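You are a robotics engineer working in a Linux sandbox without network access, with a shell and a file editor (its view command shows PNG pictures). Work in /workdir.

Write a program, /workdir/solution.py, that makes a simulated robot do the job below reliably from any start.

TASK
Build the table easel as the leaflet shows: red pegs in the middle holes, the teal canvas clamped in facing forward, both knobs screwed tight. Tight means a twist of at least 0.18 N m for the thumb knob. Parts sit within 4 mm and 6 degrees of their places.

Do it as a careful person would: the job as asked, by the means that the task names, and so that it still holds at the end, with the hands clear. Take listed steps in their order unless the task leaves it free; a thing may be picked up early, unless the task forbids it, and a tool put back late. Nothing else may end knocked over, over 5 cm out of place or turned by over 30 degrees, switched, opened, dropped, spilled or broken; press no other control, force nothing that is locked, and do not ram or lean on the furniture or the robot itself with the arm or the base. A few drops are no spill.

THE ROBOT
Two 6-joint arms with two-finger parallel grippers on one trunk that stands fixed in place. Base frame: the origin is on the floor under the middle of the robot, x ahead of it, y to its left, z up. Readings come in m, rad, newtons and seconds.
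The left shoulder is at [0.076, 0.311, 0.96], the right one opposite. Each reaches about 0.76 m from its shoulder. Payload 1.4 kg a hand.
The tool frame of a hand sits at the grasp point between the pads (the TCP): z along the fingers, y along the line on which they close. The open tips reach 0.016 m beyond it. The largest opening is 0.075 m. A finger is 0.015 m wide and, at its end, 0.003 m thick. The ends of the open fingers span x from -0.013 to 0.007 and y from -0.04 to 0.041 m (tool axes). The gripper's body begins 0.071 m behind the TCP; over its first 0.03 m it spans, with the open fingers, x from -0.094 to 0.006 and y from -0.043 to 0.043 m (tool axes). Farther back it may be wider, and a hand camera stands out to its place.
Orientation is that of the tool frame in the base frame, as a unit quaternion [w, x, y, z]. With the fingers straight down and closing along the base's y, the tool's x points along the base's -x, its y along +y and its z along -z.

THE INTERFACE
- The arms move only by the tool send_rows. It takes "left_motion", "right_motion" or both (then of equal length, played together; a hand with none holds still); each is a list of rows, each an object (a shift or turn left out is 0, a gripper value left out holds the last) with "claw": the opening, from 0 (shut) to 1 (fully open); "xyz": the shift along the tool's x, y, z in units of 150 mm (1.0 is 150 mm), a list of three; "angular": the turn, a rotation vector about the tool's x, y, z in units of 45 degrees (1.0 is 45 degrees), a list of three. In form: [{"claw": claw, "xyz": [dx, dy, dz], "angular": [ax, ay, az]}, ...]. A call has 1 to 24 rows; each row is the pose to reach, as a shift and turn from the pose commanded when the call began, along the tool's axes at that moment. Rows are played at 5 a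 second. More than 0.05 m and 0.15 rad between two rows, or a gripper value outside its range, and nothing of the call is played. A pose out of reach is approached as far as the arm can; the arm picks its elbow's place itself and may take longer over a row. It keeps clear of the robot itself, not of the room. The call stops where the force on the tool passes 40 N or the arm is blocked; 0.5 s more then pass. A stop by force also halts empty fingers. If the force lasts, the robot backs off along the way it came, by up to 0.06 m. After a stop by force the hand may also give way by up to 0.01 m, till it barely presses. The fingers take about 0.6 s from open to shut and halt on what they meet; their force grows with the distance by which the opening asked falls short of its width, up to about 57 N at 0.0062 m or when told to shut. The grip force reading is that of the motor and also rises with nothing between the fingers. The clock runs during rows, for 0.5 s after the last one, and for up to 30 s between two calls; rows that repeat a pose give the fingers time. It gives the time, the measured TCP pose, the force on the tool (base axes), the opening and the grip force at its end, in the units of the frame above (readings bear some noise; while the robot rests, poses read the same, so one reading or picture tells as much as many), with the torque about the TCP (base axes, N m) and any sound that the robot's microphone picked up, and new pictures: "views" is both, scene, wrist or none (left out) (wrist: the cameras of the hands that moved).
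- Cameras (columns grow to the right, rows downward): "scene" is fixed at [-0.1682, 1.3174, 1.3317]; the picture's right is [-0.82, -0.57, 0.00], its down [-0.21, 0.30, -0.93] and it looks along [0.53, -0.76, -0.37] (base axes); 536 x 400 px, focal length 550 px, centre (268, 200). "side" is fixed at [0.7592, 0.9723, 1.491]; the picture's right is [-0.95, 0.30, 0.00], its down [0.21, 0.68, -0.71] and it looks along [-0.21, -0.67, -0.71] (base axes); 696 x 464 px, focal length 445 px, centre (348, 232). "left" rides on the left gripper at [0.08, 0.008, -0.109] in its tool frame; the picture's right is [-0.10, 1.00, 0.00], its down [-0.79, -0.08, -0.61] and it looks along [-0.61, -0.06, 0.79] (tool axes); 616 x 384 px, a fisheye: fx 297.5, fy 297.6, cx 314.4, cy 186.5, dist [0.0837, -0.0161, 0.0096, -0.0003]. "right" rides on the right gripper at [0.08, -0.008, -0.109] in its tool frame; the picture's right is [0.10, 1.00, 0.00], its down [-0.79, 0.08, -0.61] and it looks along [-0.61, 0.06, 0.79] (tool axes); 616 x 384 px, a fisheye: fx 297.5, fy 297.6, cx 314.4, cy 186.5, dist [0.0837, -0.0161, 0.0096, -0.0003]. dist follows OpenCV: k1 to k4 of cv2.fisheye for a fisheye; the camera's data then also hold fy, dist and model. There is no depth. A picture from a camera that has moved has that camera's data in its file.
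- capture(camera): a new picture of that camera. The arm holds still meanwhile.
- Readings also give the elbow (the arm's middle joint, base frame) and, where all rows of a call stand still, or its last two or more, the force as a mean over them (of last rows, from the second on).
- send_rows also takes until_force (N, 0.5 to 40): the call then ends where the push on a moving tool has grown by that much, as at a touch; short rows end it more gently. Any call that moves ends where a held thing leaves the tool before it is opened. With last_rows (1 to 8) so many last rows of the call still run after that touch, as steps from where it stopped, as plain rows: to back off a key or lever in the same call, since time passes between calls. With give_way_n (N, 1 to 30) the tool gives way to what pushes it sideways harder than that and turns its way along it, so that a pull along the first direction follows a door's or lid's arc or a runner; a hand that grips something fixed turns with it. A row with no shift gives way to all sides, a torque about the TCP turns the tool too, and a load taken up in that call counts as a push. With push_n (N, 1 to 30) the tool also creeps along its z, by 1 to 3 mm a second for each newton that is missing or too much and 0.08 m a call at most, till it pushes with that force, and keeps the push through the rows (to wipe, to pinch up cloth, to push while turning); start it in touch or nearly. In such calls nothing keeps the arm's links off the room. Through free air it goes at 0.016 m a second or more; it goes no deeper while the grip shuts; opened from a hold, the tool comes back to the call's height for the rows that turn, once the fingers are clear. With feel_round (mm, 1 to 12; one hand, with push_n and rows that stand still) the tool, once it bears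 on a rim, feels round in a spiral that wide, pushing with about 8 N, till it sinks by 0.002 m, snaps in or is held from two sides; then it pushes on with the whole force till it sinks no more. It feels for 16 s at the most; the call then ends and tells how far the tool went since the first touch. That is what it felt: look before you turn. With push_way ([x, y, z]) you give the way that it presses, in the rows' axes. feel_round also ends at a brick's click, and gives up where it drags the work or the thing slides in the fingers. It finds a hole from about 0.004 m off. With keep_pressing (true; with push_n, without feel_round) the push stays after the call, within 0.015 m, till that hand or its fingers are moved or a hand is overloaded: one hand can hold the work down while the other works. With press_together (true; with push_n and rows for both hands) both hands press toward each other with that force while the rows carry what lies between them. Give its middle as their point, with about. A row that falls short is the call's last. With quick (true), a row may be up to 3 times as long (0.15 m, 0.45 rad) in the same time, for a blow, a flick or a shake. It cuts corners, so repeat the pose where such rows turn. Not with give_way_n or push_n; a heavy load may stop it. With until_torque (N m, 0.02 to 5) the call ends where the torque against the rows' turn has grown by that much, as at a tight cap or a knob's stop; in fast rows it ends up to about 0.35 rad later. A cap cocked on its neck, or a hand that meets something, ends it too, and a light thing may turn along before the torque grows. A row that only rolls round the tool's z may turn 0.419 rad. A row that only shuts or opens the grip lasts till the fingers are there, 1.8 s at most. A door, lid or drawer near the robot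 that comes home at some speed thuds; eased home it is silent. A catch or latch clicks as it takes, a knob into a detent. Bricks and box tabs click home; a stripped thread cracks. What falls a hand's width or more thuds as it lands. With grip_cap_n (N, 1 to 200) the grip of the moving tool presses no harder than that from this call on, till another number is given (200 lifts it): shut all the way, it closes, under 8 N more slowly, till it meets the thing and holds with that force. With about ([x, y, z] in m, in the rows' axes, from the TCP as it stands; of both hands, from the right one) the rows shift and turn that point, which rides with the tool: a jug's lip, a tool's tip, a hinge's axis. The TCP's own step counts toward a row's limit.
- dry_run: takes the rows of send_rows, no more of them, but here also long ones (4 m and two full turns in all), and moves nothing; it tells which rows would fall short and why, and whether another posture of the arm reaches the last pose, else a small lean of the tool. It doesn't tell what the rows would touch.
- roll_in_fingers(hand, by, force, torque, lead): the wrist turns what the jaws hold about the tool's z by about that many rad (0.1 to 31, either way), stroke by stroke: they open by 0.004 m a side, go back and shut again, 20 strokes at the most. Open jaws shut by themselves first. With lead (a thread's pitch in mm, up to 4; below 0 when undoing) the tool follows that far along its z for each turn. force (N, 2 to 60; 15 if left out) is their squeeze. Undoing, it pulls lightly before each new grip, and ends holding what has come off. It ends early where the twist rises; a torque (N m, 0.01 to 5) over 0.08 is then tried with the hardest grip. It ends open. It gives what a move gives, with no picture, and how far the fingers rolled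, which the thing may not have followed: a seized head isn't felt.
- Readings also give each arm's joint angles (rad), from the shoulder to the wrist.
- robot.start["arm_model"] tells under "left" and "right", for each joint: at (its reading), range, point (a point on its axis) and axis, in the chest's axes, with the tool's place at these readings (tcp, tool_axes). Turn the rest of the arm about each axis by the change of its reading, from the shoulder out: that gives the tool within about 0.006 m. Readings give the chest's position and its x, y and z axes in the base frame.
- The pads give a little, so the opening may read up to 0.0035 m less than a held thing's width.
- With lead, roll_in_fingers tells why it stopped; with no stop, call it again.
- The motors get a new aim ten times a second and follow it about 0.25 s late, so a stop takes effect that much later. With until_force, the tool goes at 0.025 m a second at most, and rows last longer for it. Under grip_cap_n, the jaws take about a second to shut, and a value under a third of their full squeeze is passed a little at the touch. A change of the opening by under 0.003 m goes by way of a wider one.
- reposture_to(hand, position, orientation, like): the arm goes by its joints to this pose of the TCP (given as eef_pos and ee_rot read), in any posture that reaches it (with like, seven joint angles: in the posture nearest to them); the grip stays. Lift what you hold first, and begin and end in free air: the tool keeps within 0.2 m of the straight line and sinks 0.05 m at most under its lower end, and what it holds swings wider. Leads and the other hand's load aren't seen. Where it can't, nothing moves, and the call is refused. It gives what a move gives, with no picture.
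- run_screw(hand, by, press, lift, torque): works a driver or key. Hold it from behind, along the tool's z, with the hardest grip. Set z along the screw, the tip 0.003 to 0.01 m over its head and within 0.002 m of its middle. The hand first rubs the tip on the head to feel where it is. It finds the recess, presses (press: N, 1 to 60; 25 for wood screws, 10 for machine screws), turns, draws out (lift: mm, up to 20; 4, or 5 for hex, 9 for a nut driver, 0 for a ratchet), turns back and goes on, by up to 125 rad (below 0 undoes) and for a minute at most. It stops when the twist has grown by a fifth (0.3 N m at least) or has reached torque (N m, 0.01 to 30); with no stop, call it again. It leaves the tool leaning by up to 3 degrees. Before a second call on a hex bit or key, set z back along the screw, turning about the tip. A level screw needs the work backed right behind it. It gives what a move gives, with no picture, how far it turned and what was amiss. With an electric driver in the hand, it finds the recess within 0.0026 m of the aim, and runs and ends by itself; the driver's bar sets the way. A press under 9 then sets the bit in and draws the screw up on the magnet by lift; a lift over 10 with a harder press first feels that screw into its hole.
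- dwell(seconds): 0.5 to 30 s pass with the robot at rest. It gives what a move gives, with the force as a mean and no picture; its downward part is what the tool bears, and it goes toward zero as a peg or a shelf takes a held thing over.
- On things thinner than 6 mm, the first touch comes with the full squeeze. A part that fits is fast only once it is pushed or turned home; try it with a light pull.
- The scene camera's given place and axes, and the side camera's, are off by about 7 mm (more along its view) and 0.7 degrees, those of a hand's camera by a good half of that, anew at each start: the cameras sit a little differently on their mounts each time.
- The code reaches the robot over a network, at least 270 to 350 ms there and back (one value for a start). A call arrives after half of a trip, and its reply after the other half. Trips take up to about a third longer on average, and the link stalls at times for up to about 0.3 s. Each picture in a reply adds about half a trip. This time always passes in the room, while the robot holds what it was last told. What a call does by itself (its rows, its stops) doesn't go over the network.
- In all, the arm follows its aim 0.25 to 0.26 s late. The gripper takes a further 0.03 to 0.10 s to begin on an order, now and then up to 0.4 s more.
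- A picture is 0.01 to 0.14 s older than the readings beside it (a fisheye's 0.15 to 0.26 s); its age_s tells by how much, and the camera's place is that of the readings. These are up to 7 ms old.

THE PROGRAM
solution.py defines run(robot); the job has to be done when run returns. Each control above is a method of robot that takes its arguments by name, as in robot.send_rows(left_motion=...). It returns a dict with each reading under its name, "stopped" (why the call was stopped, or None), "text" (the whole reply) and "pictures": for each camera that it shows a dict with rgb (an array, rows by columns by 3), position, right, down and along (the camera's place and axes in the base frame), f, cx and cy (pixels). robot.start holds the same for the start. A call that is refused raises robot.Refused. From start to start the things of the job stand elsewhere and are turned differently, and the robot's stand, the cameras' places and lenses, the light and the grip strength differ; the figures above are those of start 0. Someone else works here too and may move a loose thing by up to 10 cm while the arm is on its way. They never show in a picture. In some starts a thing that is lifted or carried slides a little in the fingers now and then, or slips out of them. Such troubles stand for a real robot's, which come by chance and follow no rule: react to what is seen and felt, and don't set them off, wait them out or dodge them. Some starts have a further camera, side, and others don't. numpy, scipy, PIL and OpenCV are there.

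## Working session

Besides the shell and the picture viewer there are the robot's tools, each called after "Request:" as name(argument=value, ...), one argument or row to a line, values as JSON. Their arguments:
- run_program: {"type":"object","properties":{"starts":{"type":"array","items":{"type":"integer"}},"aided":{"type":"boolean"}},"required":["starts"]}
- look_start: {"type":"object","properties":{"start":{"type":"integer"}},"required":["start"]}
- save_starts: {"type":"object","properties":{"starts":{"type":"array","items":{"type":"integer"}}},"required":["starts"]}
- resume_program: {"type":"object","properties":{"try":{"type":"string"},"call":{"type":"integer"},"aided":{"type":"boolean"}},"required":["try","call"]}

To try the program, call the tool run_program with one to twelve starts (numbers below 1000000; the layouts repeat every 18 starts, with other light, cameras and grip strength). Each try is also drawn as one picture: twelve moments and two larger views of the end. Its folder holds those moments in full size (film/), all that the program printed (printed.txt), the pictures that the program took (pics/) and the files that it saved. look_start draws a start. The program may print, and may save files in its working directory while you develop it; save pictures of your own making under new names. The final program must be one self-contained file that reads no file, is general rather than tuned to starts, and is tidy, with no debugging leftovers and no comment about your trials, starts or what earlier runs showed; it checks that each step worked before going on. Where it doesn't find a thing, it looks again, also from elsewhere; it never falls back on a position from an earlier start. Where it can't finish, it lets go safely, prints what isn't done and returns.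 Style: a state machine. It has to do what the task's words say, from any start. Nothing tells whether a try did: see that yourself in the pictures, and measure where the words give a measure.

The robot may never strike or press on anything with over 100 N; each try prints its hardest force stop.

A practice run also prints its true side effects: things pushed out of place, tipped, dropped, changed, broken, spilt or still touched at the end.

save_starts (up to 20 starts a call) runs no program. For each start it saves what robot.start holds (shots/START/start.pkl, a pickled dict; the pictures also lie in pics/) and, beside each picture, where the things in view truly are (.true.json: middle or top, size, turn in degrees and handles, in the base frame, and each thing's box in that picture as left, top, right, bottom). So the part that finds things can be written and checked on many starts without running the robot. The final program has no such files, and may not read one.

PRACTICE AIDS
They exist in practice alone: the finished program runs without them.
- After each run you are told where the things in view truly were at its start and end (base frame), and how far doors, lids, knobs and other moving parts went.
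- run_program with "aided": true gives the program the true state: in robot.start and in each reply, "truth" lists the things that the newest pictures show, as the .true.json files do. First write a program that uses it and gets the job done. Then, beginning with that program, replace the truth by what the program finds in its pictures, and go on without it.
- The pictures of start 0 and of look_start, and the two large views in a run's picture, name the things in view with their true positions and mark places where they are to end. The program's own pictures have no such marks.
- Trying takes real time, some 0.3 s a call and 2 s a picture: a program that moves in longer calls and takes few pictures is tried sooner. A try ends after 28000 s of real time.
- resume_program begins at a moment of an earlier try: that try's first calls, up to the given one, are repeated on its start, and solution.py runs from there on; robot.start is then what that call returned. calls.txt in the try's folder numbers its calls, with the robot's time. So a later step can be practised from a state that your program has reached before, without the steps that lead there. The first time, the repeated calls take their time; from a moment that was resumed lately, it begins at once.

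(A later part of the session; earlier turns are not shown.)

```bash
cd /workdir; cat src/h_plans.py src/j_hands.py
```

```text
from g_survey import *

# ---------------------------------------------------------------- where to take hold of the parts

TIP_REACH, TIP_HALF_WIDTH = 0.0154, 0.0065
LIFT = 0.04
HOVER = 0.018


class Grasp:
    """The tool's pose in a part's frame, the part's width there, and how unwelcome it is."""

    def __init__(self, T, width, cost):
        self.T, self.width, self.cost = T, width, cost


def grasps(point, closing, up, tilts, below, width, cost=0.0):
    """Grasps of a point from above, tilted about the closing line, with the fingertips reaching
    so far below the point."""
    found = []
    for tilt in rad(tilts):
        z = -up * np.cos(tilt) + np.cross(closing, up) * np.sin(tilt)
        ahead = min((below - TIP_HALF_WIDTH * abs(np.sin(tilt))) / np.cos(tilt), TIP_REACH)
        found += [Grasp(frame(point + z * (ahead - TIP_REACH), z, s * closing), width,
                        cost + 0.02 * tilt ** 2) for s in BOTH]
    return found


def edge_grasps(tilt, height):
    """Grasps of the canvas by the strips that stand out beside the uprights."""
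    found = []
    for side, s in itertools.product(BOTH, BOTH):
        z = vec(-side * np.cos(tilt), 0, -np.sin(tilt))
        tip = vec(side * (0.0635 + TIP_HALF_WIDTH * np.sin(tilt)), 0, height)
        found.append(Grasp(frame(tip - TIP_REACH * z, z, s * EY), 0.016, 0.03 * tilt))
    return found


TILTS = (-52, -45, -35, -20, 0, 20, 35, 45, 52)
GRASPS = {
    "upright": [g for z in (0.07, 0.085, 0.105, 0.13)
                for g in grasps(vec(0, 0, z), EX, EY, (-45, -30, -15, 0, 15, 30), 0.005, 0.020,
                                2 * abs(z - 0.085))],
    "peg": (grasps(vec(0, 0, 0.009), EX, EY, (-52, -45, -35, -20, 0, 20, 35, 45, 52), 0.0065, 0.014)
            + grasps(vec(0, 0, 0.009), EX, EZ, (0, 15, 30, 45), 0.006, 0.014)),
    "ledge": [g for x in (-0.11, -0.095, -0.08, -0.04, 0, 0.04, 0.08, 0.095, 0.11)
              for g in grasps(vec(x, 0, 0.007), EY, EZ, TILTS, 0.0055, 0.058, abs(x))],
    "canvas": [g for tilt in (0, 15, 30, 45, 60, 75, 90) for z in (0.06, 0.086)[tilt > 45:]
               for g in edge_grasps(rad(tilt), z)],
    "clamp": [g for x in (-0.055, -0.035, -0.015, 0, 0.015, 0.035, 0.055)
              for g in grasps(vec(x, 0, 0.010), EY, EZ, TILTS, 0.008, 0.048, 2 * abs(x))],
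    "rail": [g for x in (0, 0.025, 0.05)
             for g in grasps(vec(x, 0, 0.006), EY, EZ, TILTS, 0.005, 0.022, 3 * x)],
    "knob": grasps(vec(0, 0, 0.012), EY, EZ, (0, 20, 35, 45, 52), 0.008, 0.0275),
    "cup": grasps(vec(0, 0, 0.022), EY, EZ, (0, 20, 35, 45, 52), 0.006, 0.038),
    "foot": ([g for x in (-0.04, 0, 0.04)
              for g in grasps(vec(x, 0.0776, 0.02), EY, EZ, TILTS[1:-1], 0.015, 0.030, abs(x) + 0.03)]
             + [g for x in (-0.099, 0.099) for y in (-0.075, 0.03)
                for g in grasps(vec(x, y, 0.02), EX, EZ, TILTS[1:-1], 0.015, 0.028, 0.1)]
             + [Grasp(BAR @ g.T, g.width, g.cost)
                for g in grasps(vec(0, 0, -0.015), EY, EZ, TILTS[2:-2], 0.02, 0.038)]),
}


def fitting_grasps(kind):
    """A knob is screwed on with the tool along its axis; other parts go in with any grasp."""
    return GRASPS[kind][:2 if kind == "knob" else None]


def opening_for(width, room_each_side):
    return min(width + 2 * room_each_side, FULL_OPENING)


def ease(spare):
    """What it is worth that the joints keep this far from their limits; below 0: not feasible."""
    return np.where(spare > 0.04, 0.3 + 0.7 * np.tanh(spare / 0.2), -1.0)


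class Hold:
    """A way for an arm to hold a part: a grasp, the part's spin in it, and what it is worth."""

    def __init__(self, arm, grasp, spin, worth, skew=0.0):
        self.arm, self.grasp, self.spin, self.worth, self.skew = arm, grasp, spin, worth, skew
        self.T, self.gap = spin @ grasp.T, FAR

    def opening(self, room_each_side):
        return opening_for(self.grasp.width + 0.025 * abs(self.skew), room_each_side)


def reachable_holds(arm, kind, choices, path):
    """The holds, best first, with which the arm can follow this path of the part."""
    if not choices:
        return []
    tools = SPINS[kind] @ np.array([g.T for g in choices])[:, None]
    Q, spare = arm.solve(np.array(path)[:, None, None] @ tools)
    worth = ease(spare.min(0)) - 0.03 * (Q[0, ..., 4:] ** 2).sum(-1)
    holds = [Hold(arm, choices[i], SPINS[kind][j], worth[i, j] - choices[i].cost)
             for i, j in np.argwhere(worth > 0)]
    return sorted(holds, key=lambda hold: -hold.worth)


def skewed_holds(arm, kind, choices, T, skew):
    """Holds with the jaws askew on a lying part, which turns into line as they shut."""
    holds, up = [], T[2, :3]
    for grasp in choices:
        spin = SPINS[kind][np.argmin((T @ SPINS[kind] @ grasp.T)[:, 2, 2]
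                                     + np.abs((T @ SPINS[kind] @ grasp.T)[:, 2, 1]))]
        for spin in SPINS[kind] if len(SPINS[kind]) == 2 else [spin]:
            pivot = apply(spin @ grasp.T, 0.01 * EZ)
            spin = shift(*pivot) @ turn(up, skew) @ shift(*-pivot) @ spin
            worth = ease(arm.solve(np.array(pick_path(T)) @ spin @ grasp.T)[1].min())
            if worth > 0:
                holds.append(Hold(arm, grasp, spin, worth - grasp.cost - 0.8 * abs(skew), skew))
    return holds


def off(T, distance):
    """The pose of a part that is drawn back from T along its own z axis."""
    return T @ shift(0, 0, distance)


def pick_path(T):
    return [moved(T, z * EZ) for z in (0, 0.012, LIFT)]


def fit_path(place, seat):
    return [off(seat, d) for d in np.linspace(0, place.entry + HOVER, 3 + int(place.entry / 0.04))]


def fitting_tools(place, earlier):
    """The grasps that can be had from the table, each with the tool's poses in the foot's frame
    at which it leaves the hand clear of the easel all the way in."""
    standing = shift(0, 0, TABLE_Z)
    easel = [(SHAPES["foot"], standing)] + [(SHAPES[p.kind], standing @ p.local) for p in earlier]
    found = []
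    for grasp in fitting_grasps(place.kind):
        tools, opening = SPINS[place.kind] @ grasp.T, opening_for(grasp.width, 0.007)
        lying = standing @ LYING[place.kind] @ shift(0, 0, 0.006 * (place.kind == "canvas"))
        if hand_gaps(lying @ tools, opening, [], True).max() < 0.003:
            continue
        for T in fit_path(place, standing @ place.local):
            tools = tools[hand_gaps(T @ tools, opening, easel) > 0.002] if len(tools) else tools
        found += [(grasp, place.local @ tool, off(place.local, place.entry + HOVER) @ tool)
                  for tool in tools[::1 + len(tools) // 7]]
    return found


def fitting_worth(arm, tools, feet):
    """For each pose of the foot, the worth of the best of these tools for the arm."""
    spare = np.minimum(*(arm.solve(feet[:, None] @ np.array([tool[k] for tool in tools]))[1] for k in (1, 2)))
    return (ease(spare) - [tool[0].cost for tool in tools]).max(1)


class Planner:
    """Chooses arms, grasps and spots on the table."""

    def __init__(self, belief):
        self.belief = belief

    def clear_holds(self, holds, body, path, at_easel, per_grasp=2):
        """Those of the holds that keep the hand clear of all else along the part's path; each
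        is charged for coming close."""
        rest = [(b.shape, b.pose) for b in self.belief.bodies
                if b is not body and b.parent is not body and not isinstance(b.parent, Arm)]
        found, groups = [], {}
        for hold in holds:
            groups.setdefault((hold.arm, hold.opening(0.007)), []).append(hold)
        for (arm, opening), group in groups.items():
            tips = lowest(jaws(round(opening * 1000)), path[0] @ np.array([hold.T for hold in group]))
            group = [hold for hold, z in zip(group, tips) if z > -0.0015]
            own = [(b.shape, path[0] @ inv(body.pose) @ b.pose) for b in self.belief.bodies
                   if b is body or b.parent is body]
            for T in path:
                if not group:
                    break
                Q = arm.solve(T @ np.array([hold.T for hold in group]))[0]
                gaps = Room(arm, opening, rest + own * (T is path[0])).gaps(Q, True)
                for hold, gap in zip(group, gaps):
                    hold.gap = min(gap, hold.gap)
                group = [hold for hold in group if hold.gap > (0.0008 if at_easel else 0.003)]
            for hold in group:
                hold.worth -= 60 * max(0.0065 - hold.gap, 0)
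            found += group
        return sorted(found, key=lambda hold: -hold.worth)

    def picks(self, body, T, choices=None, arms=None):
        """The ways to pick the body up, or to set it down, at the pose T."""
        path = pick_path(T)
        holds = [hold for arm in arms or self.belief.arms.values()
                 for hold in reachable_holds(arm, body.kind, choices or GRASPS[body.kind], path)]
        return self.clear_holds(holds, body, path, False)

    def skewed_picks(self, body, skews):
        holds = [hold for arm in self.belief.arms.values() for skew in skews for s in BOTH
                 for hold in skewed_holds(arm, body.kind, GRASPS[body.kind], body.pose, s * rad(skew))]
        return self.clear_holds(holds, body, pick_path(body.pose), False)

    def fittings(self, body, place, seat, choices=None, arms=None):
        """The ways to hold the body while it goes into its place."""
        path = fit_path(place, seat)
        choices = choices or fitting_grasps(body.kind)
        holds = [hold for arm in arms or self.belief.arms.values()
                 for hold in reachable_holds(arm, body.kind, choices, path)]
        return self.clear_holds(holds, body, path, True)

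    @staticmethod
    def pairs(picks, ends):
        """Picks that suit one of the holds at the other end, best first, with what both are worth."""
        best = {}
        for hold in ends[::-1]:
            best[hold.arm, hold.grasp] = hold
        found = [(min(pick.worth, best[pick.arm, pick.grasp].worth)
                  + 0.2 * (pick.worth + best[pick.arm, pick.grasp].worth), pick, best[pick.arm, pick.grasp])
                 for pick in picks if (pick.arm, pick.grasp) in best]
        return sorted(found, key=lambda item: -item[0])

    def free_spots(self, body, count=1500):
        """Poses at which the body would lie on the table with room all round, and that room."""
        random, table = self.belief.random, self.belief.table
        poses = np.tile(np.eye(4), (count, 1, 1))
        poses[:, :3, :3] = axis_turns(2, random.uniform(-np.pi, np.pi, count))
        poses[:, :3, 3] = random.uniform((0.22, -0.45, TABLE_Z), (0.72, 0.7, TABLE_Z), (count, 3))
        poses = poses @ LYING[body.kind]
        corners = body.shape.corners @ poses[:, :3, :3].transpose(0, 2, 1) + poses[:, None, :3, 3]
        poses = poses[table.depth(corners).max(1) < -0.02]
        room = np.min([shape_gap(body.shape, poses, b.shape, b.pose, 0.05)
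                       for b in self.belief.bodies if b is not body], axis=0)
        return poses[room > 0.015], room[room > 0.015]

    def reach_at(self, kind, spots, holds):
        """For each spot, the worth of the best of these holds there, by the arms' reach alone."""
        worth = np.full(len(spots), -1.0)
        best = {(hold.arm, hold.grasp): hold.worth for hold in holds[::-1]}
        for (arm, grasp), value in best.items():
            tools = SPINS[kind] @ grasp.T
            upright = (spots[0] @ tools)[:, 2]
            tools = tools[(np.abs(upright[:, 1]) < 0.1) & (upright[:, 2] < 0.1)]
            if len(tools):
                spare = arm.solve(spots[:, None] @ tools)[1].max(1)
                worth = np.maximum(worth, np.minimum(ease(spare) - grasp.cost, value))
        return worth

    def stopover(self, body, picks, fittings):
        """A pick and a spot on the table from which the body can be taken up for fitting."""
        spots, room = self.free_spots(body)
        worth = np.minimum(self.reach_at(body.kind, spots, picks), self.reach_at(body.kind, spots, fittings))
        far = np.linalg.norm(spots[:, :3, 3] - body.pose[:3, 3], axis=1)
        found = []
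        for k in np.argsort(-(worth + 4 * room - 0.1 * far))[:12]:
            there = self.picks(body, spots[k], list({hold.grasp: 0 for hold in picks + fittings}))
            before, after = self.pairs(picks, there), self.pairs(there, fittings)
            if before and after:
                found.append((min(before[0][0], after[0][0]) + 4 * room[k], before[0], spots[k]))
            if len(found) == 3:
                break
        return max(found, key=lambda item: item[0], default=None)

    def presses(self, body, point, way):
        """Poses, best first, in which an arm's shut fingertips can press on this point of the
        body and go that way, as (worth, arm, pose)."""
        rest = [(b.shape, b.pose) for b in self.belief.bodies if b is not body]
        tilt, yaw, roll = (a.ravel() for a in np.meshgrid(
            rad(np.arange(30, 76, 3)), rad(np.arange(-36, 37, 6)), rad(np.arange(-105, 106, 15))))
        found = []
        for arm in self.belief.arms.values():
            out = point - arm_base(arm.hand)
            poses = np.tile(np.eye(4), (len(tilt), 1, 1))
            poses[:, :3, :3] = (axis_turns(2, np.arctan2(out[1], out[0]) + yaw) @ axis_turns(1, -tilt)
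                                @ axis_turns(2, roll) @ TOOL_DOWN)
            tips = poses[:, :3, :3] @ jaws(0).corners[jaws(0).corners[:, 2] > 0].T
            low = np.exp(-(tips[:, 2] - tips[:, 2].min(1, keepdims=True)) / 0.001)
            poses[:, :3, 3] = point - np.einsum("nij,nj->ni", tips, low / low.sum(1, keepdims=True))
            spare = arm.solve(poses)[1]
            poses, spare = poses[spare > 0], spare[spare > 0]
            for offset in (0 * EZ, 0.035 * EZ, way / 2, way):
                if len(poses):
                    Q, room = arm.solve(poses + shift(*offset) - np.eye(4))
                    gaps = Room(arm, 0.0, rest).gaps(Q, True)
                    spare = np.minimum(np.minimum(spare, room), 30 * (gaps - 0.002))
                    poses, spare = poses[spare > 0], spare[spare > 0]
            found += [(worth, arm, T) for worth, T in zip(spare, poses)]
        return sorted(found, key=lambda item: -item[0])
from i_stand import *

# ---------------------------------------------------------------- handling parts

ON_TABLE = vec(0.002, 0.002, 2e-4, 1e-3, 1e-3, 0.02)
IN_HAND = vec(0.0015, 0.0005, 0.0015, 0.012, 0.03, 0.012)
BUMPED = vec(0.001, 0.001, 0, 0, 0, 0.008)


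def laid_flat(body, T):
    """The pose nearest to T in which the body lies on the table."""
    lying = LYING[body.kind]
    options = [T @ spin @ inv(lying) for spin in SPINS[body.kind]]
    best = max(options, key=lambda option: option[2, 2])
    level = turn(EZ, np.arctan2(best[1, 0] - best[0, 1], best[0, 0] + best[1, 1])) @ lying
    offset = apply(T, body.shape.middle) - apply(level, body.shape.middle)
    return moved(level, vec(offset[0], offset[1], TABLE_Z))


class Hands(Driver):
    """Looks at parts, picks them up, sets them down and fits them."""

    def look(self, arm, needed=None):
        """Take a picture and learn from it where the things near the camera are."""
        view, belief = self.picture(arm), self.belief
        eye = belief.camera(view)[:3, 3]
        near = [b for b in belief.bodies if b is needed or norm(b.middle - eye) < 0.25 + 2 * b.shape.radius]
        fits = belief.observe(view, sorted(near, key=lambda b: (b.kind != "foot", -b.shape.radius)))
        self.seen(arm, view, fits)
        if needed and fits[needed].quality < 0.3:
            raise Trouble(f"the {needed.kind} is not where it was")
        return fits

    def seen(self, arm, view, fits):
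        pass

    def park(self, arm):
        if joint_way(arm.q, parked(arm)) > 0.03:
            self.travel(arm, parked(arm))

    def go(self, arm, T, **options):
        """Travel to a pose of the tool; the other arm makes way if it has to."""
        q = arm.solve(T)[0]
        alone = Room(arm, FULL_OPENING, [], other=self.other(arm))
        if alone.gaps(np.linspace(arm.q, q, 12), True).min() < FAR:
            self.park(self.other(arm))
        self.travel(arm, q, **options)

    def withdraw(self, arm):
        """Take the empty hand straight away from the things between and beside its fingers."""
        T, room, best = arm.tool(), self.room(arm), None
        x, z = T[:3, 0], T[:3, 2]
        for way in (EZ, EZ - z, -z, x - z, -x - z, x, -x, 0.4 * x - z, -0.4 * x - z):
            for length in (0.03, 0.05):
                goal = moved(T, unit(way) * length)
                Q, spare = arm.solve(np.array([blend(T, goal, s) for s in np.linspace(0, 1, 8)]))
                gaps = room.gaps(Q, True)
                worth = (min(room.gaps(Q[-1])[0], 0.02) + 3 * min(gaps.min() - min(gaps[0], 0.004), 0)
                         + 0.1 * min(spare.min() - 0.03, 0) - 0.05 * length)
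                if best is None or worth > best[0]:
                    best = worth, goal
        self.line(arm, best[1], 0.05)

    def widest_opening(self, hold, T):
        """How far the jaws may open for a grasp with the tool at T."""
        q = hold.arm.solve(T)[0]
        options = [hold.opening(side) for side in (0.013, 0.010, 0.007)]
        gaps = [min(self.room(hold.arm, opening=o).gaps(q, True)[0], 0.008) for o in options]
        return options[np.argmax(gaps)]

    def grip(self, body, hold):
        """Take hold of a body where it is."""
        arm, belief = hold.arm, self.belief
        belief.loosen(body, ON_TABLE * vec(1, 1, 0, 0, 0, 1))
        self.go(arm, moved(body.pose @ hold.T, LIFT * EZ), opening=self.widest_opening(hold, body.pose @ hold.T))
        self.look(arm, body)
        self.hover(arm, moved(body.pose @ hold.T, 0.018 * EZ))
        self.look(arm, body)
        for _ in range(3):
            self.glide(arm, body.pose @ hold.T, 0.004)
            if apart(arm.tool(), body.pose @ hold.T)[0] < 0.002:
                break
        self.jaws_to(arm, 0.0)
        print("  grip miss", delta(body.pose @ hold.T, arm.tool()), "opening", arm.opening)
        if not -0.004 < arm.opening - hold.grasp.width < 0.002:
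            raise Trouble(f"the jaws shut to {arm.opening * 1000:.0f} mm on the {body.kind}")
        slid = (inv(body.pose @ hold.T) @ arm.tool())[:3, 3] * vec(1, 0, 1)
        belief.put(body, arm, arm.tool() @ inv(hold.grasp.T @ shift(*slid)), np.zeros(6))
        belief.loosen(body, IN_HAND, arm.tool())

    def pick(self, body, hold):
        self.grip(body, hold)
        before = body.local
        self.line(hold.arm, moved(hold.arm.tool(), LIFT * EZ))
        self.look(hold.arm)
        print("  in hand change", delta(before, body.local))

    def as_held(self, body):
        """The grasp in which the body now truly sits."""
        return [Grasp(inv(body.local), body.parent.opening + 0.001, 0.0)]

    def let_go(self, body, parent, T, doubt):
        arm = body.parent
        self.relax(arm)
        self.jaws_to(arm, opening_for(arm.opening, 0.007))
        self.belief.put(body, parent, T, doubt)
        arm.bias = np.zeros(6)
        self.withdraw(arm)

    def set_down(self, body, spot):
        arm = body.parent
        holds = self.planner.picks(body, spot, self.as_held(body), [arm])
        if not holds:
            raise Trouble(f"the {body.kind} cannot be set down as it is held")
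        T = spot @ holds[0].T
        self.go(arm, moved(T, 0.03 * EZ), speed=0.15)
        self.look(arm)
        self.hover(arm, moved(T, 0.008 * EZ))
        self.glide(arm, moved(T, -0.002 * EZ))
        self.let_go(body, None, laid_flat(body, body.pose), ON_TABLE)
        self.look(arm)

    def watch(self, arm, points, bodies, lines):
        """Bring the arm's camera to a good look at two bodies, clear of the other arm's way."""
        other = self.other(arm)
        room = self.room(arm)
        room.obstacles += [(shape, T) for T in lines for shape in (jaws(40), PALM, CAMERA)]
        held = self.belief.held(other)
        room.obstacles += [(held.shape, T @ held.local) for T in lines]
        for q in best_vantages(self.belief, arm, other, points, bodies, room)[:4]:
            try:
                self.travel(arm, q, opening=FULL_OPENING)
                return True
            except Trouble:
                pass
        return False

    def drag(self, body, arm, T, way):
        """Press the shut fingertips on the body, with the tool at T, and draw it along the table."""
        touch = inv(body.pose) @ T
        self.go(arm, moved(T, 0.035 * EZ), opening=0.0)
        self.look(arm)
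        T = body.pose @ touch
        self.hover(arm, moved(T, 0.008 * EZ))
        self.glide(arm, moved(T, -0.002 * EZ))
        Q = self.straight(arm, T, moved(T, way), 3 + int(norm(way) / 0.003))
        lead = give(arm, Q, -4 * EZ + 2 * unit(way), TIP_REACH * EZ)
        self.play(arm, (Q + lead)[[0, 0, *range(len(Q)), -1]])
        print("  dragged", (arm.tool()[:3, 3] - T[:3, 3]) * 1e3, way * 1e3, arm.force)
        self.relax(arm)
        self.line(arm, moved(arm.tool(), 0.035 * EZ))

    def slide(self, foot, hold, path):
        """Take hold of the easel's foot and slide it along the table through these poses."""
        arm = hold.arm
        self.park(self.other(arm))
        self.grip(foot, hold)
        for T in path[1:] + path[-1:]:
            self.follow(arm, self.straight(arm, arm.tool(arm.aim), T @ hold.T, 4), 0.06)
            arm.bias = arm.bias + 0.7 * np.clip(arm.aim - arm.q, -0.04, 0.04)
            print("  slid", delta(T, foot.pose), arm.bias * 1e3)
        self.let_go(foot, None, laid_flat(foot, foot.pose), ON_TABLE * vec(2, 2, 1, 1, 1, 2))
        self.look(arm)
        print("  easel at", delta(path[-1], foot.pose))
```

```bash
cd /workdir; cat src/k_fitting.py exp/logger.py exp/dev.py exp/base.py exp/e9.py exp/e10.py exp/e11.py; cat dev.py build.py lg.py truth.py
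```

```text
from j_hands import *

# ---------------------------------------------------------------- fitting a part into its place

GAP = 0.006
THREADED = ("ledge", "clamp", "rail")


class Fitting:
    """A held part on its way into its place. Its depth is how far it still has to go."""

    def __init__(self, hands, body, place):
        self.hands, self.belief, self.body, self.place = hands, hands.belief, body, place
        self.arm, self.foot, self.watcher = body.parent, hands.belief.all("foot")[0], None
        holds = hands.planner.fittings(body, place, self.foot.pose @ place.local, hands.as_held(body), [self.arm])
        if not holds:
            raise Trouble(f"the {body.kind} cannot go into its place as it is held")
        self.spin = holds[0].spin
        self.uprights = sorted((b for b in self.belief.all("upright") if b.parent is self.foot),
                               key=lambda b: abs(b.local[0, 3] - place.local[0, 3]))

    def part_at(self, depth):
        """The part's pose at this depth, following the uprights as they truly stand."""
        T = self.foot.pose @ off(self.place.local, depth)
        if self.body.kind in THREADED + ("peg", "knob"):
            errors = []
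            for upright in self.uprights[:1 + (self.body.kind in THREADED)]:
                ideal = self.foot.pose @ BAR @ shift(np.sign(upright.local[0, 3]) * POST_X, 0, -MORTISE_DEPTH)
                level = min(apply(inv(ideal), T[:3, 3])[2], STUD_END) * EZ
                errors.append(apply(upright.pose, level) - apply(ideal, level))
            T = moved(T, np.mean(errors, axis=0))
        return T @ self.spin

    def tool_at(self, depth):
        return self.part_at(depth) @ inv(self.body.local)

    def depth(self):
        return (inv(self.part_at(0)) @ self.body.pose)[2, 3]

    def tips(self):
        """The points of the part that meet the easel first."""
        if self.body.kind in THREADED:
            return [apply(inv(self.place.local @ self.spin) @ BAR, (s * POST_X, 0, 0)) * vec(1, 1, 0) for s in BOTH]
        return [vec(0, 0, -0.02 * (self.body.kind == "peg"))]

    def miss(self):
        """How far those points are beside their way."""
        error = inv(self.part_at(self.depth())) @ self.body.pose
        return max(norm((apply(error, tip) - tip)[:2]) for tip in self.tips())

    def look(self):
        return [self.hands.look(arm)[self.body] for arm in (self.arm, self.watcher) if arm]

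    def approach(self):
        hands, entry, other = self.hands, self.place.entry, self.hands.other(self.arm)
        hands.go(self.arm, self.tool_at(entry + HOVER), speed=0.12)
        self.belief.loosen(self.body, IN_HAND / 2, self.arm.tool())
        hands.look(self.arm)
        mate = self.uprights[0] if self.body.kind != "upright" else self.foot
        if hands.watch(other, apply(self.part_at(entry), self.tips()), [self.body, mate],
                       [self.tool_at(d) for d in (0, entry / 2, entry)]):
            self.watcher = other
            hands.look(other)

    def line_up(self):
        for _ in range(3):
            self.hands.hover(self.arm, self.tool_at(self.place.entry + GAP))
            self.look()
            print("lined", delta(self.part_at(self.place.entry), self.body.pose), "bias", self.arm.bias * 1e3)
            if self.miss() < 0.0018 and abs(self.depth() - self.place.entry - GAP) < 0.003:
                return

    def advance(self, goal, force=0.0, stride=0.005):
        """Work the part in to this depth in short pushes, so that the soft wrist cannot cant it;
        shake harder while it sticks. Tells whether it got there."""
        stalls, least = 0, stride
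        while stalls < 3:
            before = self.depth()
            aim = max(before - stride, goal - 0.002)
            push = -force * self.part_at(0)[:3, 2], apply(self.body.local, np.mean(self.tips(), axis=0))
            self.hands.glide(self.arm, self.tool_at(aim), 0.003, 1.4 + 0.5 * stalls, push)
            print(" adv %.1f" % (aim * 1e3), delta(self.part_at(0), self.body.pose))
            if self.depth() < goal + 0.0005:
                return True
            stalls = stalls + 1 if before - self.depth() < 0.0012 else 0
            stride = min(stride * 1.6, 0.02) if self.depth() < aim + 0.002 else least
        return False

    def recheck(self):
        self.belief.loosen(self.foot, BUMPED)
        self.belief.loosen(self.body, IN_HAND * 0.7, self.arm.tool())
        self.look()
        print("seen", delta(self.part_at(0), self.body.pose), tr(self.hands.robot.last, self.body.kind))

    def enter(self, bite):
        entry = self.place.entry
        for _ in range(5):
            self.line_up()
            self.hands.glide(self.arm, self.tool_at(entry - 0.003), 0.002)
            print(" in", delta(self.part_at(0), self.body.pose))
            self.advance(entry - bite, 0.0, 0.004)
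            self.recheck()
            if self.depth() < entry - bite + 0.002:
                return
            self.hands.glide(self.arm, self.tool_at(entry + GAP), 0.003)
        raise Trouble(f"the {self.body.kind} does not enter")

    def release(self):
        hands, body, arm = self.hands, self.body, self.arm
        depth = max(self.depth(), 0.0)
        hands.relax(arm)
        hands.jaws_to(arm, opening_for(arm.opening, 0.007))
        self.belief.put(body, self.foot, self.part_at(depth / 2), np.zeros(6))
        self.belief.loosen(body, (0.001, 0.001, 0.0015 + depth / 2, 0.015, 0.015, 0.01), body.pose)
        self.belief.loosen(self.foot, BUMPED)
        arm.bias = np.zeros(6)
        self.look()
        print("released", delta(self.part_at(0), body.pose), tr(hands.robot.last, body.kind), tr(hands.robot.last, "foot"))
import pickle, time as _time
class Logged:
    def __init__(self, robot):
        self._r=robot; self.calls=0; self.start=robot.start; self.Refused=robot.Refused; self.log=[('start',{},self._slim(robot.start))]
    def _slim(self, r):
        if not isinstance(r,dict): return r
        d=dict(r)
        d['pictures']={k:{**{a:b for a,b in v.items() if a!='rgb'},'png':cv2.imencode('.png',np.ascontiguousarray(v['rgb'][:,:,::-1]))[1].tobytes()} for k,v in (r.get('pictures') or {}).items()}
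        return d
    def __getattr__(self, name):
        f=getattr(self._r,name)
        def g(**kw):
            self.calls+=1
            try: r=f(**kw)
            except self.Refused as e:
                self.log.append((name,kw,'REFUSED '+str(e))); print('REFUSED',name,e); raise
            self.log.append((name,kw,self._slim(r))); self.last=r
            return r
        return g
    def note(self, what, data): self.log.append(('note',{'what':what},data))
    def dump(self): pickle.dump(self.log,open('log.pkl','wb'))
import pickle, time as _time, os, traceback
KIND={'easel foot':'foot','easel upright':'upright','stop peg':'peg','palette cup':'cup','easel ledge':'ledge','teal canvas':'canvas','canvas clamp':'clamp','head rail':'rail','thumb knob':'knob','peg block':'peg block','canvas block':'canvas block','easel leaflet':'leaflet'}
def true_pose(x):
    c=x['centre'];y=rad(x['yaw']);k=KIND[x['name']]
    if k=='upright': return flat(c[0],c[1],0.747,y)@turn(EX,-np.pi/2)@shift(0,0,-0.1335)@turn(EZ,np.pi)
    if k=='peg': return flat(*c,y)@turn(EX,rad(x['tilt']))@shift(0,0,0.002)
    return flat(c[0],c[1],x['foot_top_z'][0],y)
def down(h,p,tilt,roll=0.0,yaw=0.0):
    d=np.array(p)-arm_base(h); a=np.arctan2(d[1],d[0])+rad(yaw)
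    return pose(rotation(EZ*a)@rotation(-EY*rad(tilt))@TOOL_DOWN@rotation(EZ*rad(roll)),p)
def run(robot):
    R=Logged(robot)
    np.set_printoptions(precision=1,suppress=True,linewidth=200,formatter={'float':lambda x:'%6.1f'%x})
    try: main(R)
    except Exception as e: print(traceback.format_exc()); say("FAILED",repr(e))
    finally: R.dump()
#STATE
import io
class _P(pickle.Pickler):
    def persistent_id(self,o):
        if isinstance(o,Shape): return ('shape',[k for k,v in SHAPES.items() if v is o][0])
        if isinstance(o,View): return ('none',0)
        if type(o).__name__=='Logged': return ('robot',0)
        if isinstance(o,type) and o.__name__ in globals() and globals()[o.__name__] is o: return ('class',o.__name__)
class _U(pickle.Unpickler):
    robot=None
    def persistent_load(self,p): return {'shape':lambda:SHAPES[p[1]],'robot':lambda:self.robot,'class':lambda:globals()[p[1]],'none':lambda:None}[p[0]]()
def freeze(o): f=io.BytesIO(); _P(f).dump(o); return f.getvalue()
def thaw(b,R=None): u=_U(io.BytesIO(b)); u.robot=R; return u.load()
def save_state(R,D,name):
    open('ck_%s.pkl'%name,'wb').write(freeze((R.calls,D))); print('CK',name,'call',R.calls)
def load_state(R,path):
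    R.calls,D=thaw(open('/workdir/runs/'+path+'.pkl','rb').read(),R); return D
def show(F): return ' '.join('%s %.2f/%d'%(b.kind[:3],f.quality,f.lines) for b,f in F.items() if f.lines>4)
def delta(A,B_):
    E=inv(A)@B_; return np.r_[E[:3,3]*1e3,np.degrees(rotvec(E))]
def tr(r,name): return [(x['centre'],x['yaw'],x['tilt']) for x in r.get('truth',[]) if KIND[x['name']]==name]
_out=None
def print(*a,**k):
    global _out
    import builtins
    if not os.getcwd().startswith("/workdir/runs") and "start" not in os.getcwd(): return builtins.print(*a,**k)
    _out=_out or open("log.txt","w"); builtins.print(*a,file=_out,flush=True)
def say(*a):
    import builtins; builtins.print(*a); print(*a)
def _seen(self,arm,view,fits):
    self.last_arm=arm
    print('  look',arm.hand[0],self.robot.calls,show(fits)); self.robot.note('state',(self.robot.calls,freeze(self.belief)))
Hands.seen=_seen
def calibrate(R):
    D=Hands(R); B=D.belief; D.planner=Planner(B); L,Rr=D.arms['left'],D.arms['right']
    th={(x['name'],tuple(x['centre'])):x for x in R.start['truth']}
    V=[View(h,R.start['pictures'][h],a.mount,a.table_colour) for h,a in D.arms.items()]
    for v in V: B.seat_camera(v)
    for a in (Rr,L):
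        D.park(D.other(a))
        for q in SURVEY[a.hand]:
            D.travel(a,rad(q)); V.append(D.picture(a)); th.update({(x['name'],tuple(x['centre'])):x for x in R.last['truth']})
    for x in th.values(): B.add(KIND[x['name']],true_pose(x),[0.001,0.001,2e-4,1e-3,1e-3,0.01] if 'leaf' not in x['name'] else [0.005,0.005,2e-3,0.02,1e-3,0.02])
    print(len(th),'things')
    qs={h:a.q for h,a in D.arms.items()}
    order=sorted(B.bodies,key=lambda b:-b.shape.radius if b.kind!='foot' else -1)
    for v in V:
        o=D.other(D.arms[v.hand]); o.q=parked(o); print(show(B.observe(v,order)))
    B.table=table_outline(B,V)
    for h,a in D.arms.items(): B.arm_moved(a,qs[h])
    D.steps=leaflet_steps()
    return D
def all_picks(D,b):
    K=D.planner.picks(b,b.pose)
    return K+(D.planner.skewed_picks(b,(8,16,24)) if b.kind=='canvas' else [])
def arrange(D,pl):
    B=D.belief; foot=B.all('foot')[0]; places=sum(D.steps,[]); todo=[pl]+[p for p in places if p.body is None and p is not pl]; reaches=[]; t=_time.process_time()
    for p in todo:
        tools=fitting_tools(p,places[:places.index(p)]); tools={a:tools for a in D.arms.values()}
        if p.kind=='canvas':
            K={(h.arm,h.grasp) for h in all_picks(D,B.all('canvas')[0])}; tools={a:[x for x in tools[a] if (a,x[0]) in K] for a in tools}
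        reaches.append(Reach(D.arms.values(),tools))
    t1=_time.process_time(); st=Stands(B,foot); way=st.best(reaches,[]); print('arrange',len(way),way[-1]*vec(1e3,1e3,57.3),np.array([r.at(*way[-1:].T)[0] for r in reaches])*10,[b.kind for b in st.in_the_way(way)],'t %.1f %.1f'%(t1-t,_time.process_time()-t1))
    path=[flat(x,y,TABLE_Z,yaw) for x,y,yaw in way]
    while len(path)>1:
        h,n=sliding_hold(D.planner,foot,path); print(' hold',h.arm.hand,GRASPS['foot'].index(h.grasp),n); D.slide(foot,h,path[:n]); path=path[n-1:]
def seat_of(D,pl): return D.belief.all('foot')[0].pose@pl.local
def fetch(D,b,pl):
    P=D.planner
    for _ in range(3):
        F=P.fittings(b,pl,seat_of(D,pl)); K=all_picks(D,b); pr=P.pairs(K,F); print('fetch',b.kind,len(F),len(K),pr and (pr[0][0],pr[0][1].arm.hand,GRASPS[b.kind].index(pr[0][1].grasp)))
        if pr and pr[0][0]>0.8: break
        s=P.stopover(b,K,F)
        if pr and (not s or s[0]<pr[0][0]+0.2): break
        print(' stop',s[0],s[2][:3,3]*1e3); D.pick(b,s[1][1]); D.set_down(b,s[2])
    D.pick(b,pr[0][1])
def retrack(D,arm):
    "dev only: take the truth"
    r=D.robot.capture(camera=arm.hand); B=D.belief
    for k in set(KIND[x['name']] for x in r['truth'])-{'leaflet'}:
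        xs=[x for x in r['truth'] if KIND[x['name']]==k]; bs=[b for b in B.all(k) if b.parent is None]
        for x in xs:
            if bs and min(norm(np.array(x['centre'])-b.middle) for b in B.all(k))>0.004 and x['foot_top_z'][0]<0.75:
                b=min(bs,key=lambda b:norm(np.array(x['centre'])-b.middle)+(min(norm(np.array(y['centre'])-b.middle) for y in xs)<0.004)); print('truth',k,x['centre'],x['yaw'],x['tilt'],'moved',(np.array(x['centre'])-b.middle)*1e3); B.put(b,None,true_pose(x),ON_TABLE)
BITE={'upright':0.008,'peg':0.008,'ledge':0.02,'clamp':0.02,'rail':0.006,'cup':0.006,'canvas':0.003,'knob':0.002}
def install(D,pl,name):
    B=D.belief; P=D.planner; free=[b for b in B.all(pl.kind) if not b.built_in]
    F=P.fittings(free[0],pl,seat_of(D,pl)); say('==',name,D.robot.calls)
    if not F or F[0].worth<0.35 or pl.kind=='canvas' and not P.pairs(all_picks(D,free[0]),F):
        arrange(D,pl); save_state(D.robot,D,'pre_'+name); F=P.fittings(free[0],pl,seat_of(D,pl))
    b=max(free,key=lambda b:(P.pairs(all_picks(D,b),F)+[(0,)])[0][0])
    for _ in range(3):
        try:
            fetch(D,b,pl); D.F=Fitting(D,b,pl); D.F.approach(); break
        except Trouble as e:
            say('TROUBLE',e); arm=b.parent or D.last_arm
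            if b.parent and arm.opening>0.004: raise
            B.put(b,None,laid_flat(b,b.pose),ON_TABLE); D.jaws_to(arm,0.05); retrack(D,arm)
    save_state(D.robot,D,'at_'+name)
def finish(D,name):
    F=D.F; pl=F.place; F.enter(BITE[pl.kind])
    if pl.entry>0.04: F.advance(pl.entry-0.04,0.0); F.recheck()
    F.advance(-0.001,1.0 if pl.kind in('upright','peg') else 0.0); F.recheck(); F.release(); F.body.built_in=True; pl.body=F.body; D.withdraw(F.arm); save_state(D.robot,D,name)
def sequence(R,D,first,last):
    places=sum(D.steps,[])
    for k in range(first,last):
        pl=places[k]; name=pl.kind+str(k); install(D,pl,name); finish(D,name)
def main(R):
    D=calibrate(R); save_state(R,D,'cal')
    sequence(R,D,0,8)
def main(R):
    D=Hands(R); out=[]
    for hand,T in (('left',down('left',(0.48,0.30,0.95),75,0)),('right',down('right',(0.56,-0.15,0.90),35,20))):
        a=D.arms[hand]; q=inverse(hand,T)[0]; D.follow(a,[a.q,q],0.2); sg=np.sign(SHAKE)
        for side in BOTH:
            for amp in (0,1.0,1.4,1.8,2.3,3.0):
                for end in BOTH:
                    D.play(a,[q+side*sg*0.05,q+side*sg*0.05,q+side*sg*0.035,q+side*sg*0.022,q+side*sg*0.01,q]); e0=a.q-q
                    if amp: D.play(a,shaken(np.tile(q,(11,1)),np.r_[np.full(10,amp*end),0]))
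                    out.append((hand,side,amp,end,e0,a.q-q))
    pickle.dump(out,open('dither.pkl','wb'))
def main(R):
    D=load_state(R,'011_start5/ck_cal'); B=D.belief; a=D.arms['left']; rng=np.random.default_rng(1); out=[]
    for T in (down('left',(0.50,0.2,0.88),25,0),down('left',(0.40,0.16,0.90),55,0)):
        D.travel(a,a.solve(T)[0]); D.look(a); q=a.solve(T)[0]
        for k in range(20):
            G=moved(T,rng.normal(0,0.003,3)); u=q+inverse('left',G)[0]-inverse('left',T)[0]; amp=(1.2,1.6)[k>=10]
            Q=np.vstack([np.linspace(a.aim,u,4)[1:],np.tile(u,(7,1))]); a.aim=u
            D.play(a,shaken(Q,amp*np.r_[1,1,1,1,1,1,0.9,0.7,0.5,0])); v=D.picture(a); B.observe(v,sorted(B.bodies,key=lambda b:-b.shape.radius))
            out.append((u,a.q.copy(),joints_(R.log[-2][2]),inv(B.all('foot')[0].pose)@a.tool(),B.all('foot')[0].pose))
    pickle.dump(out,open('rep.pkl','wb'))
def joints_(r): return r['left_joint angles']
# offline helpers that work with the real modules
import sys; sys.path.insert(0,'/workdir/src')
from lg import *
import glob,os
for _f in sorted(glob.glob('/workdir/src/*.py')): exec('from %s import *'%os.path.basename(_f)[:-3])
from truth import things
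import time
import time as _time
KIND={'easel foot':'foot','easel upright':'upright','stop peg':'peg','palette cup':'cup','easel ledge':'ledge','teal canvas':'canvas','canvas clamp':'clamp','head rail':'rail','thumb knob':'knob','peg block':'peg block','canvas block':'canvas block','easel leaflet':'leaflet'}
def true_pose(x):
    c=x['centre'];y=rad(x['yaw']);k=KIND[x['name']]
    if k=='upright': return flat(c[0],c[1],0.747,y)@turn(EX,-np.pi/2)@shift(0,0,-0.1335)
    if k=='peg': return flat(*c,y)@turn(EX,PEGSIGN*rad(x['tilt']))@shift(0,0,0.002)
    return flat(c[0],c[1],x['foot_top_z'][0],y)
PEGSIGN=-1
def pic(p): return {**p,'rgb':img(p)[:,:,::-1]} if 'png' in p else p
def overlay(B,view,s=2,bodies=None,box=None,gamma=0.75,fingers=False,none=False):
    im=cv2.resize((255*(view.image[:,:,::-1]/255).clip(0,1)**gamma).astype(np.uint8),None,fx=s,fy=s,interpolation=cv2.INTER_CUBIC)
    C=B.camera(view); eye=C[:3,3]
    items=[(b.shape,b.pose,B.scenery(b)) for b in (bodies or B.bodies)]
    if none: items=[]
    if fingers: items+=[(sh,T,[]) for sh,T in B.arms[view.hand].gripper()]
    for sh,T,oth in items:
        k,P,_,_=sh.edges_seen_from(apply(inv(T),eye)); P=P[~sh.hides(apply(inv(T),eye),sh.points[k],-0.0003)]; P=apply(T,P); P=P[~hidden(eye,P,oth,0)]
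        Pc=apply(inv(C),P); Pc=Pc[Pc[:,2]>0.01]
        for u in (view.project(Pc)+.5)*s-.5:
            if 0<=u[0]<im.shape[1]-1 and 0<=u[1]<im.shape[0]-1: cv2.circle(im,(int(round(u[0])),int(round(u[1]))),1 if s>2.5 else 0,(255,255,0),-1)
    if box: im=im[int(box[1]*s):int(box[3]*s),int(box[0]*s):int(box[2]*s)]
    return im
def start_belief(r):
    B=Belief({h:inv(meas(r,h))@camera_pose(r['pictures'][h]) for h in HANDS})
    for h in HANDS: B.arms[h].q=inverse(h,meas(r,h))[0]
    return B
def view_of(B,h,p):
    a=B.arms[h]; v=View(h,pic(p),a.mount,a.table_colour); a.table_colour=v.table_colour; return v
exec(open('/workdir/exp/dev.py').read())
import functools
@functools.lru_cache(3)
def looks(run):
    """(call index, hand, picture, belief after the look)"""
    out=[]; last=None
    for name,kw,r in load(run):
        if name=='capture': last=(kw['camera'],r['pictures'][kw['camera']])
        if name=='note' and kw['what']=='state' and last: out.append((r[0],*last,r[1])); last=None
    return out
def scene_at(item):
    n,h,p,st=item; B=thaw(st); return B,view_of(B,h,p)
def film(run,calls,s=1.25,cols=2,out='tmp/a.png',box=None,raw=False):
    ims=[]
    for it in looks(run):
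        if it[0] in calls:
            B,v=scene_at(it); bx=box[it[0]] if isinstance(box,dict) else box
            im=np.ascontiguousarray(overlay(B,v,s,box=bx,none=raw))
            cv2.putText(im,'%d %s'%(it[0],it[1]),(5,20),0,0.6,(0,255,255),2); ims.append(im)
    sheet(ims,cols,out)
def closeups(runs,kind,point,size=0.03,n=6,px=300,out='tmp/a.png',cols=6,cond=None,lines=True,gamma=0.75):
    """the nearest unhidden views of a point of a part, as virtual pinhole crops"""
    C_=[]
    for run in runs:
        for it in looks(run):
            B=thaw(it[3]); a=B.arms[it[1]]; v=a.lens; C=a.tool()@a.camera_in_tool()
            for b in B.all(kind):
                P=apply(b.pose,point); c=apply(inv(C),P)
                if c[2]<0.02 or not v.inside(v.project(c),25) or hidden(C[:3,3],P[None],B.scenery(b),0.003)[0]: continue
                d=unit(apply(inv(b.pose),C[:3,3])-point)
                if cond and not cond(b,d): continue
                C_.append((norm(c),d,run,it,B.bodies.index(b)))
    C_.sort(key=lambda x:x[0]); ch=[]
    for c in C_:
        if all(norm(c[1]-o[1])>0.2 for o in ch): ch.append(c)
    ims=[]
    for dist,d,run,it,k in ch[:n]:
        B,v=scene_at(it); b=B.bodies[k]; C=B.camera(v); eye=C[:3,3]; P=apply(b.pose,point)
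        F=frame(eye,P-eye,-b.pose[:3,2] if abs(d[2])<0.9 else b.pose[:3,1]); u=(np.arange(px)-px/2+.5)/px*size
        G=np.dstack([*np.meshgrid(u,u),np.full((px,px),dist)])
        im=sample(np.array(pic(it[2])['rgb'],np.float32),v.project(apply(inv(C)@F,G)),cv2.INTER_LANCZOS4); im=np.ascontiguousarray((255*(im[:,:,::-1]/255).clip(0,1)**gamma).astype(np.uint8))
        if lines:
            kk,Q,_,_=b.shape.edges_seen_from(apply(inv(b.pose),eye)); Q=Q[~b.shape.hides(apply(inv(b.pose),eye),b.shape.points[kk],-0.0003)]; Q=apply(inv(F)@b.pose,Q)
            for x,y in Q[:,:2]/Q[:,2:]*dist/size*px+px/2: cv2.circle(im,(int(x),int(y)),1,(255,255,0),-1)
        cv2.putText(im,'%s %d d%.0f'%(run[5:],it[0],dist*1e3),(3,12),0,0.4,(0,255,255)); ims.append(im)
    sheet(ims,cols,out)
import sys, re
def build(files, out='solution.py'):
    txt=''
    for f in files:
        s=open(f).read()
        s=re.sub(r'^from [a-z]_\w+ import \*\n','',s,flags=re.M)
        txt+=s.strip('\n')+'\n\n\n'
    open(out,'w').write(txt.rstrip('\n')+'\n')
    compile(txt,out,'exec')
    print('built',len(txt.splitlines()),'lines')
if __name__=='__main__': build(sys.argv[1:])
import pickle, cv2, numpy as np, glob, sys
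def load(run):
    if isinstance(run,int) or run.isdigit(): run=glob.glob('/workdir/runs/%03d_*'%int(run))[0]
    log=pickle.load(open(run+'/log.pkl','rb'))
    return log
def img(p): return cv2.imdecode(np.frombuffer(p['png'],np.uint8),1)
def pics(log):
    out=[]
    for i,(n,kw,r) in enumerate(log):
        if isinstance(r,dict) and 'pictures' in r:
            for c,p in r['pictures'].items(): out.append((i,c,p))
    return out
def sheet(ims,cols,out,size=None):
    if size: ims=[cv2.resize(i,size,interpolation=cv2.INTER_CUBIC) for i in ims]
    ims=list(ims)
    while len(ims)%cols: ims.append(np.zeros_like(ims[0]))
    cv2.imwrite(out,np.vstack([np.hstack(ims[i:i+cols]) for i in range(0,len(ims),cols)]))
sys.path.insert(0,'/workdir/src')
from a_geom import *
def meas(r,h):
    q=r[h+'_ee_rot']; return pose(Rotation.from_quat([*q[1:],q[0]]).as_matrix(),r[h+'_eef_pos'])
def commands(log):
    cmd={h:meas(log[0][2],h) for h in HANDS}
    for i,(n,kw,r) in enumerate(log):
        if isinstance(r,str): continue
        if n=='reposture_to':
            h=kw['hand'];q=kw['orientation'];cmd[h]=pose(Rotation.from_quat([*q[1:],q[0]]).as_matrix(),kw['position'])
        elif n=='send_rows':
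            h=[k for k in kw if 'motion' in k][0][:-7]; row=kw[h+'_motion'][-1]
            cmd[h]=cmd[h]@pose(rotation(np.array(row.get('angular',[0,0,0]))*np.pi/4),np.array(row.get('xyz',[0,0,0]))*0.15)
        else: continue
        yield i,h,cmd[h],r
np.set_printoptions(precision=1,suppress=True,linewidth=200,formatter={'float':lambda x:'%6.1f'%x})
def plot(series,w=220,h=220,title=''):
    im=np.full((h,w,3),255,np.uint8)
    X=np.concatenate([np.asarray(s[0],float) for s in series]);Y=np.concatenate([np.asarray(s[1],float) for s in series])
    x0,x1,y0,y1=X.min(),X.max()+1e-9,Y.min(),Y.max()+1e-9
    cols=[(200,0,0),(0,0,220),(0,150,0),(0,0,0),(200,0,200),(0,160,200)]
    for k,(x,y) in enumerate(series):
        p=np.c_[10+(np.asarray(x)-x0)/(x1-x0)*(w-20),h-10-(np.asarray(y)-y0)/(y1-y0)*(h-30)].astype(np.int32)
        cv2.polylines(im,[p],False,cols[k%6],1,cv2.LINE_AA)
        for q in p: cv2.circle(im,tuple(map(int,q)),1,cols[k%6],-1)
    cv2.putText(im,'%s y %.1f..%.1f'%(title,y0,y1),(2,12),0,0.4,(0,0,0))
    cv2.rectangle(im,(0,0),(w-1,h-1),(180,180,180))
    return im

def joints_from_reading(hand, reading):
    q, s = np.array(reading, float), SIDE[hand]
    return vec(-s * q[0], q[1], q[3], q[4], s * (q[5] - np.pi / 2), s * q[6])
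import json
def things(s):
    th={}
    for cam in ['scene','side','left','right']:
        try: t=json.load(open(f'/workdir/shots/{s}/pics/000_{cam}.true.json'))
        except FileNotFoundError: continue
        for i,x in enumerate(t['things']):
            th[(x['name'],tuple(x['centre']))]=x
    return list(th.values())
```

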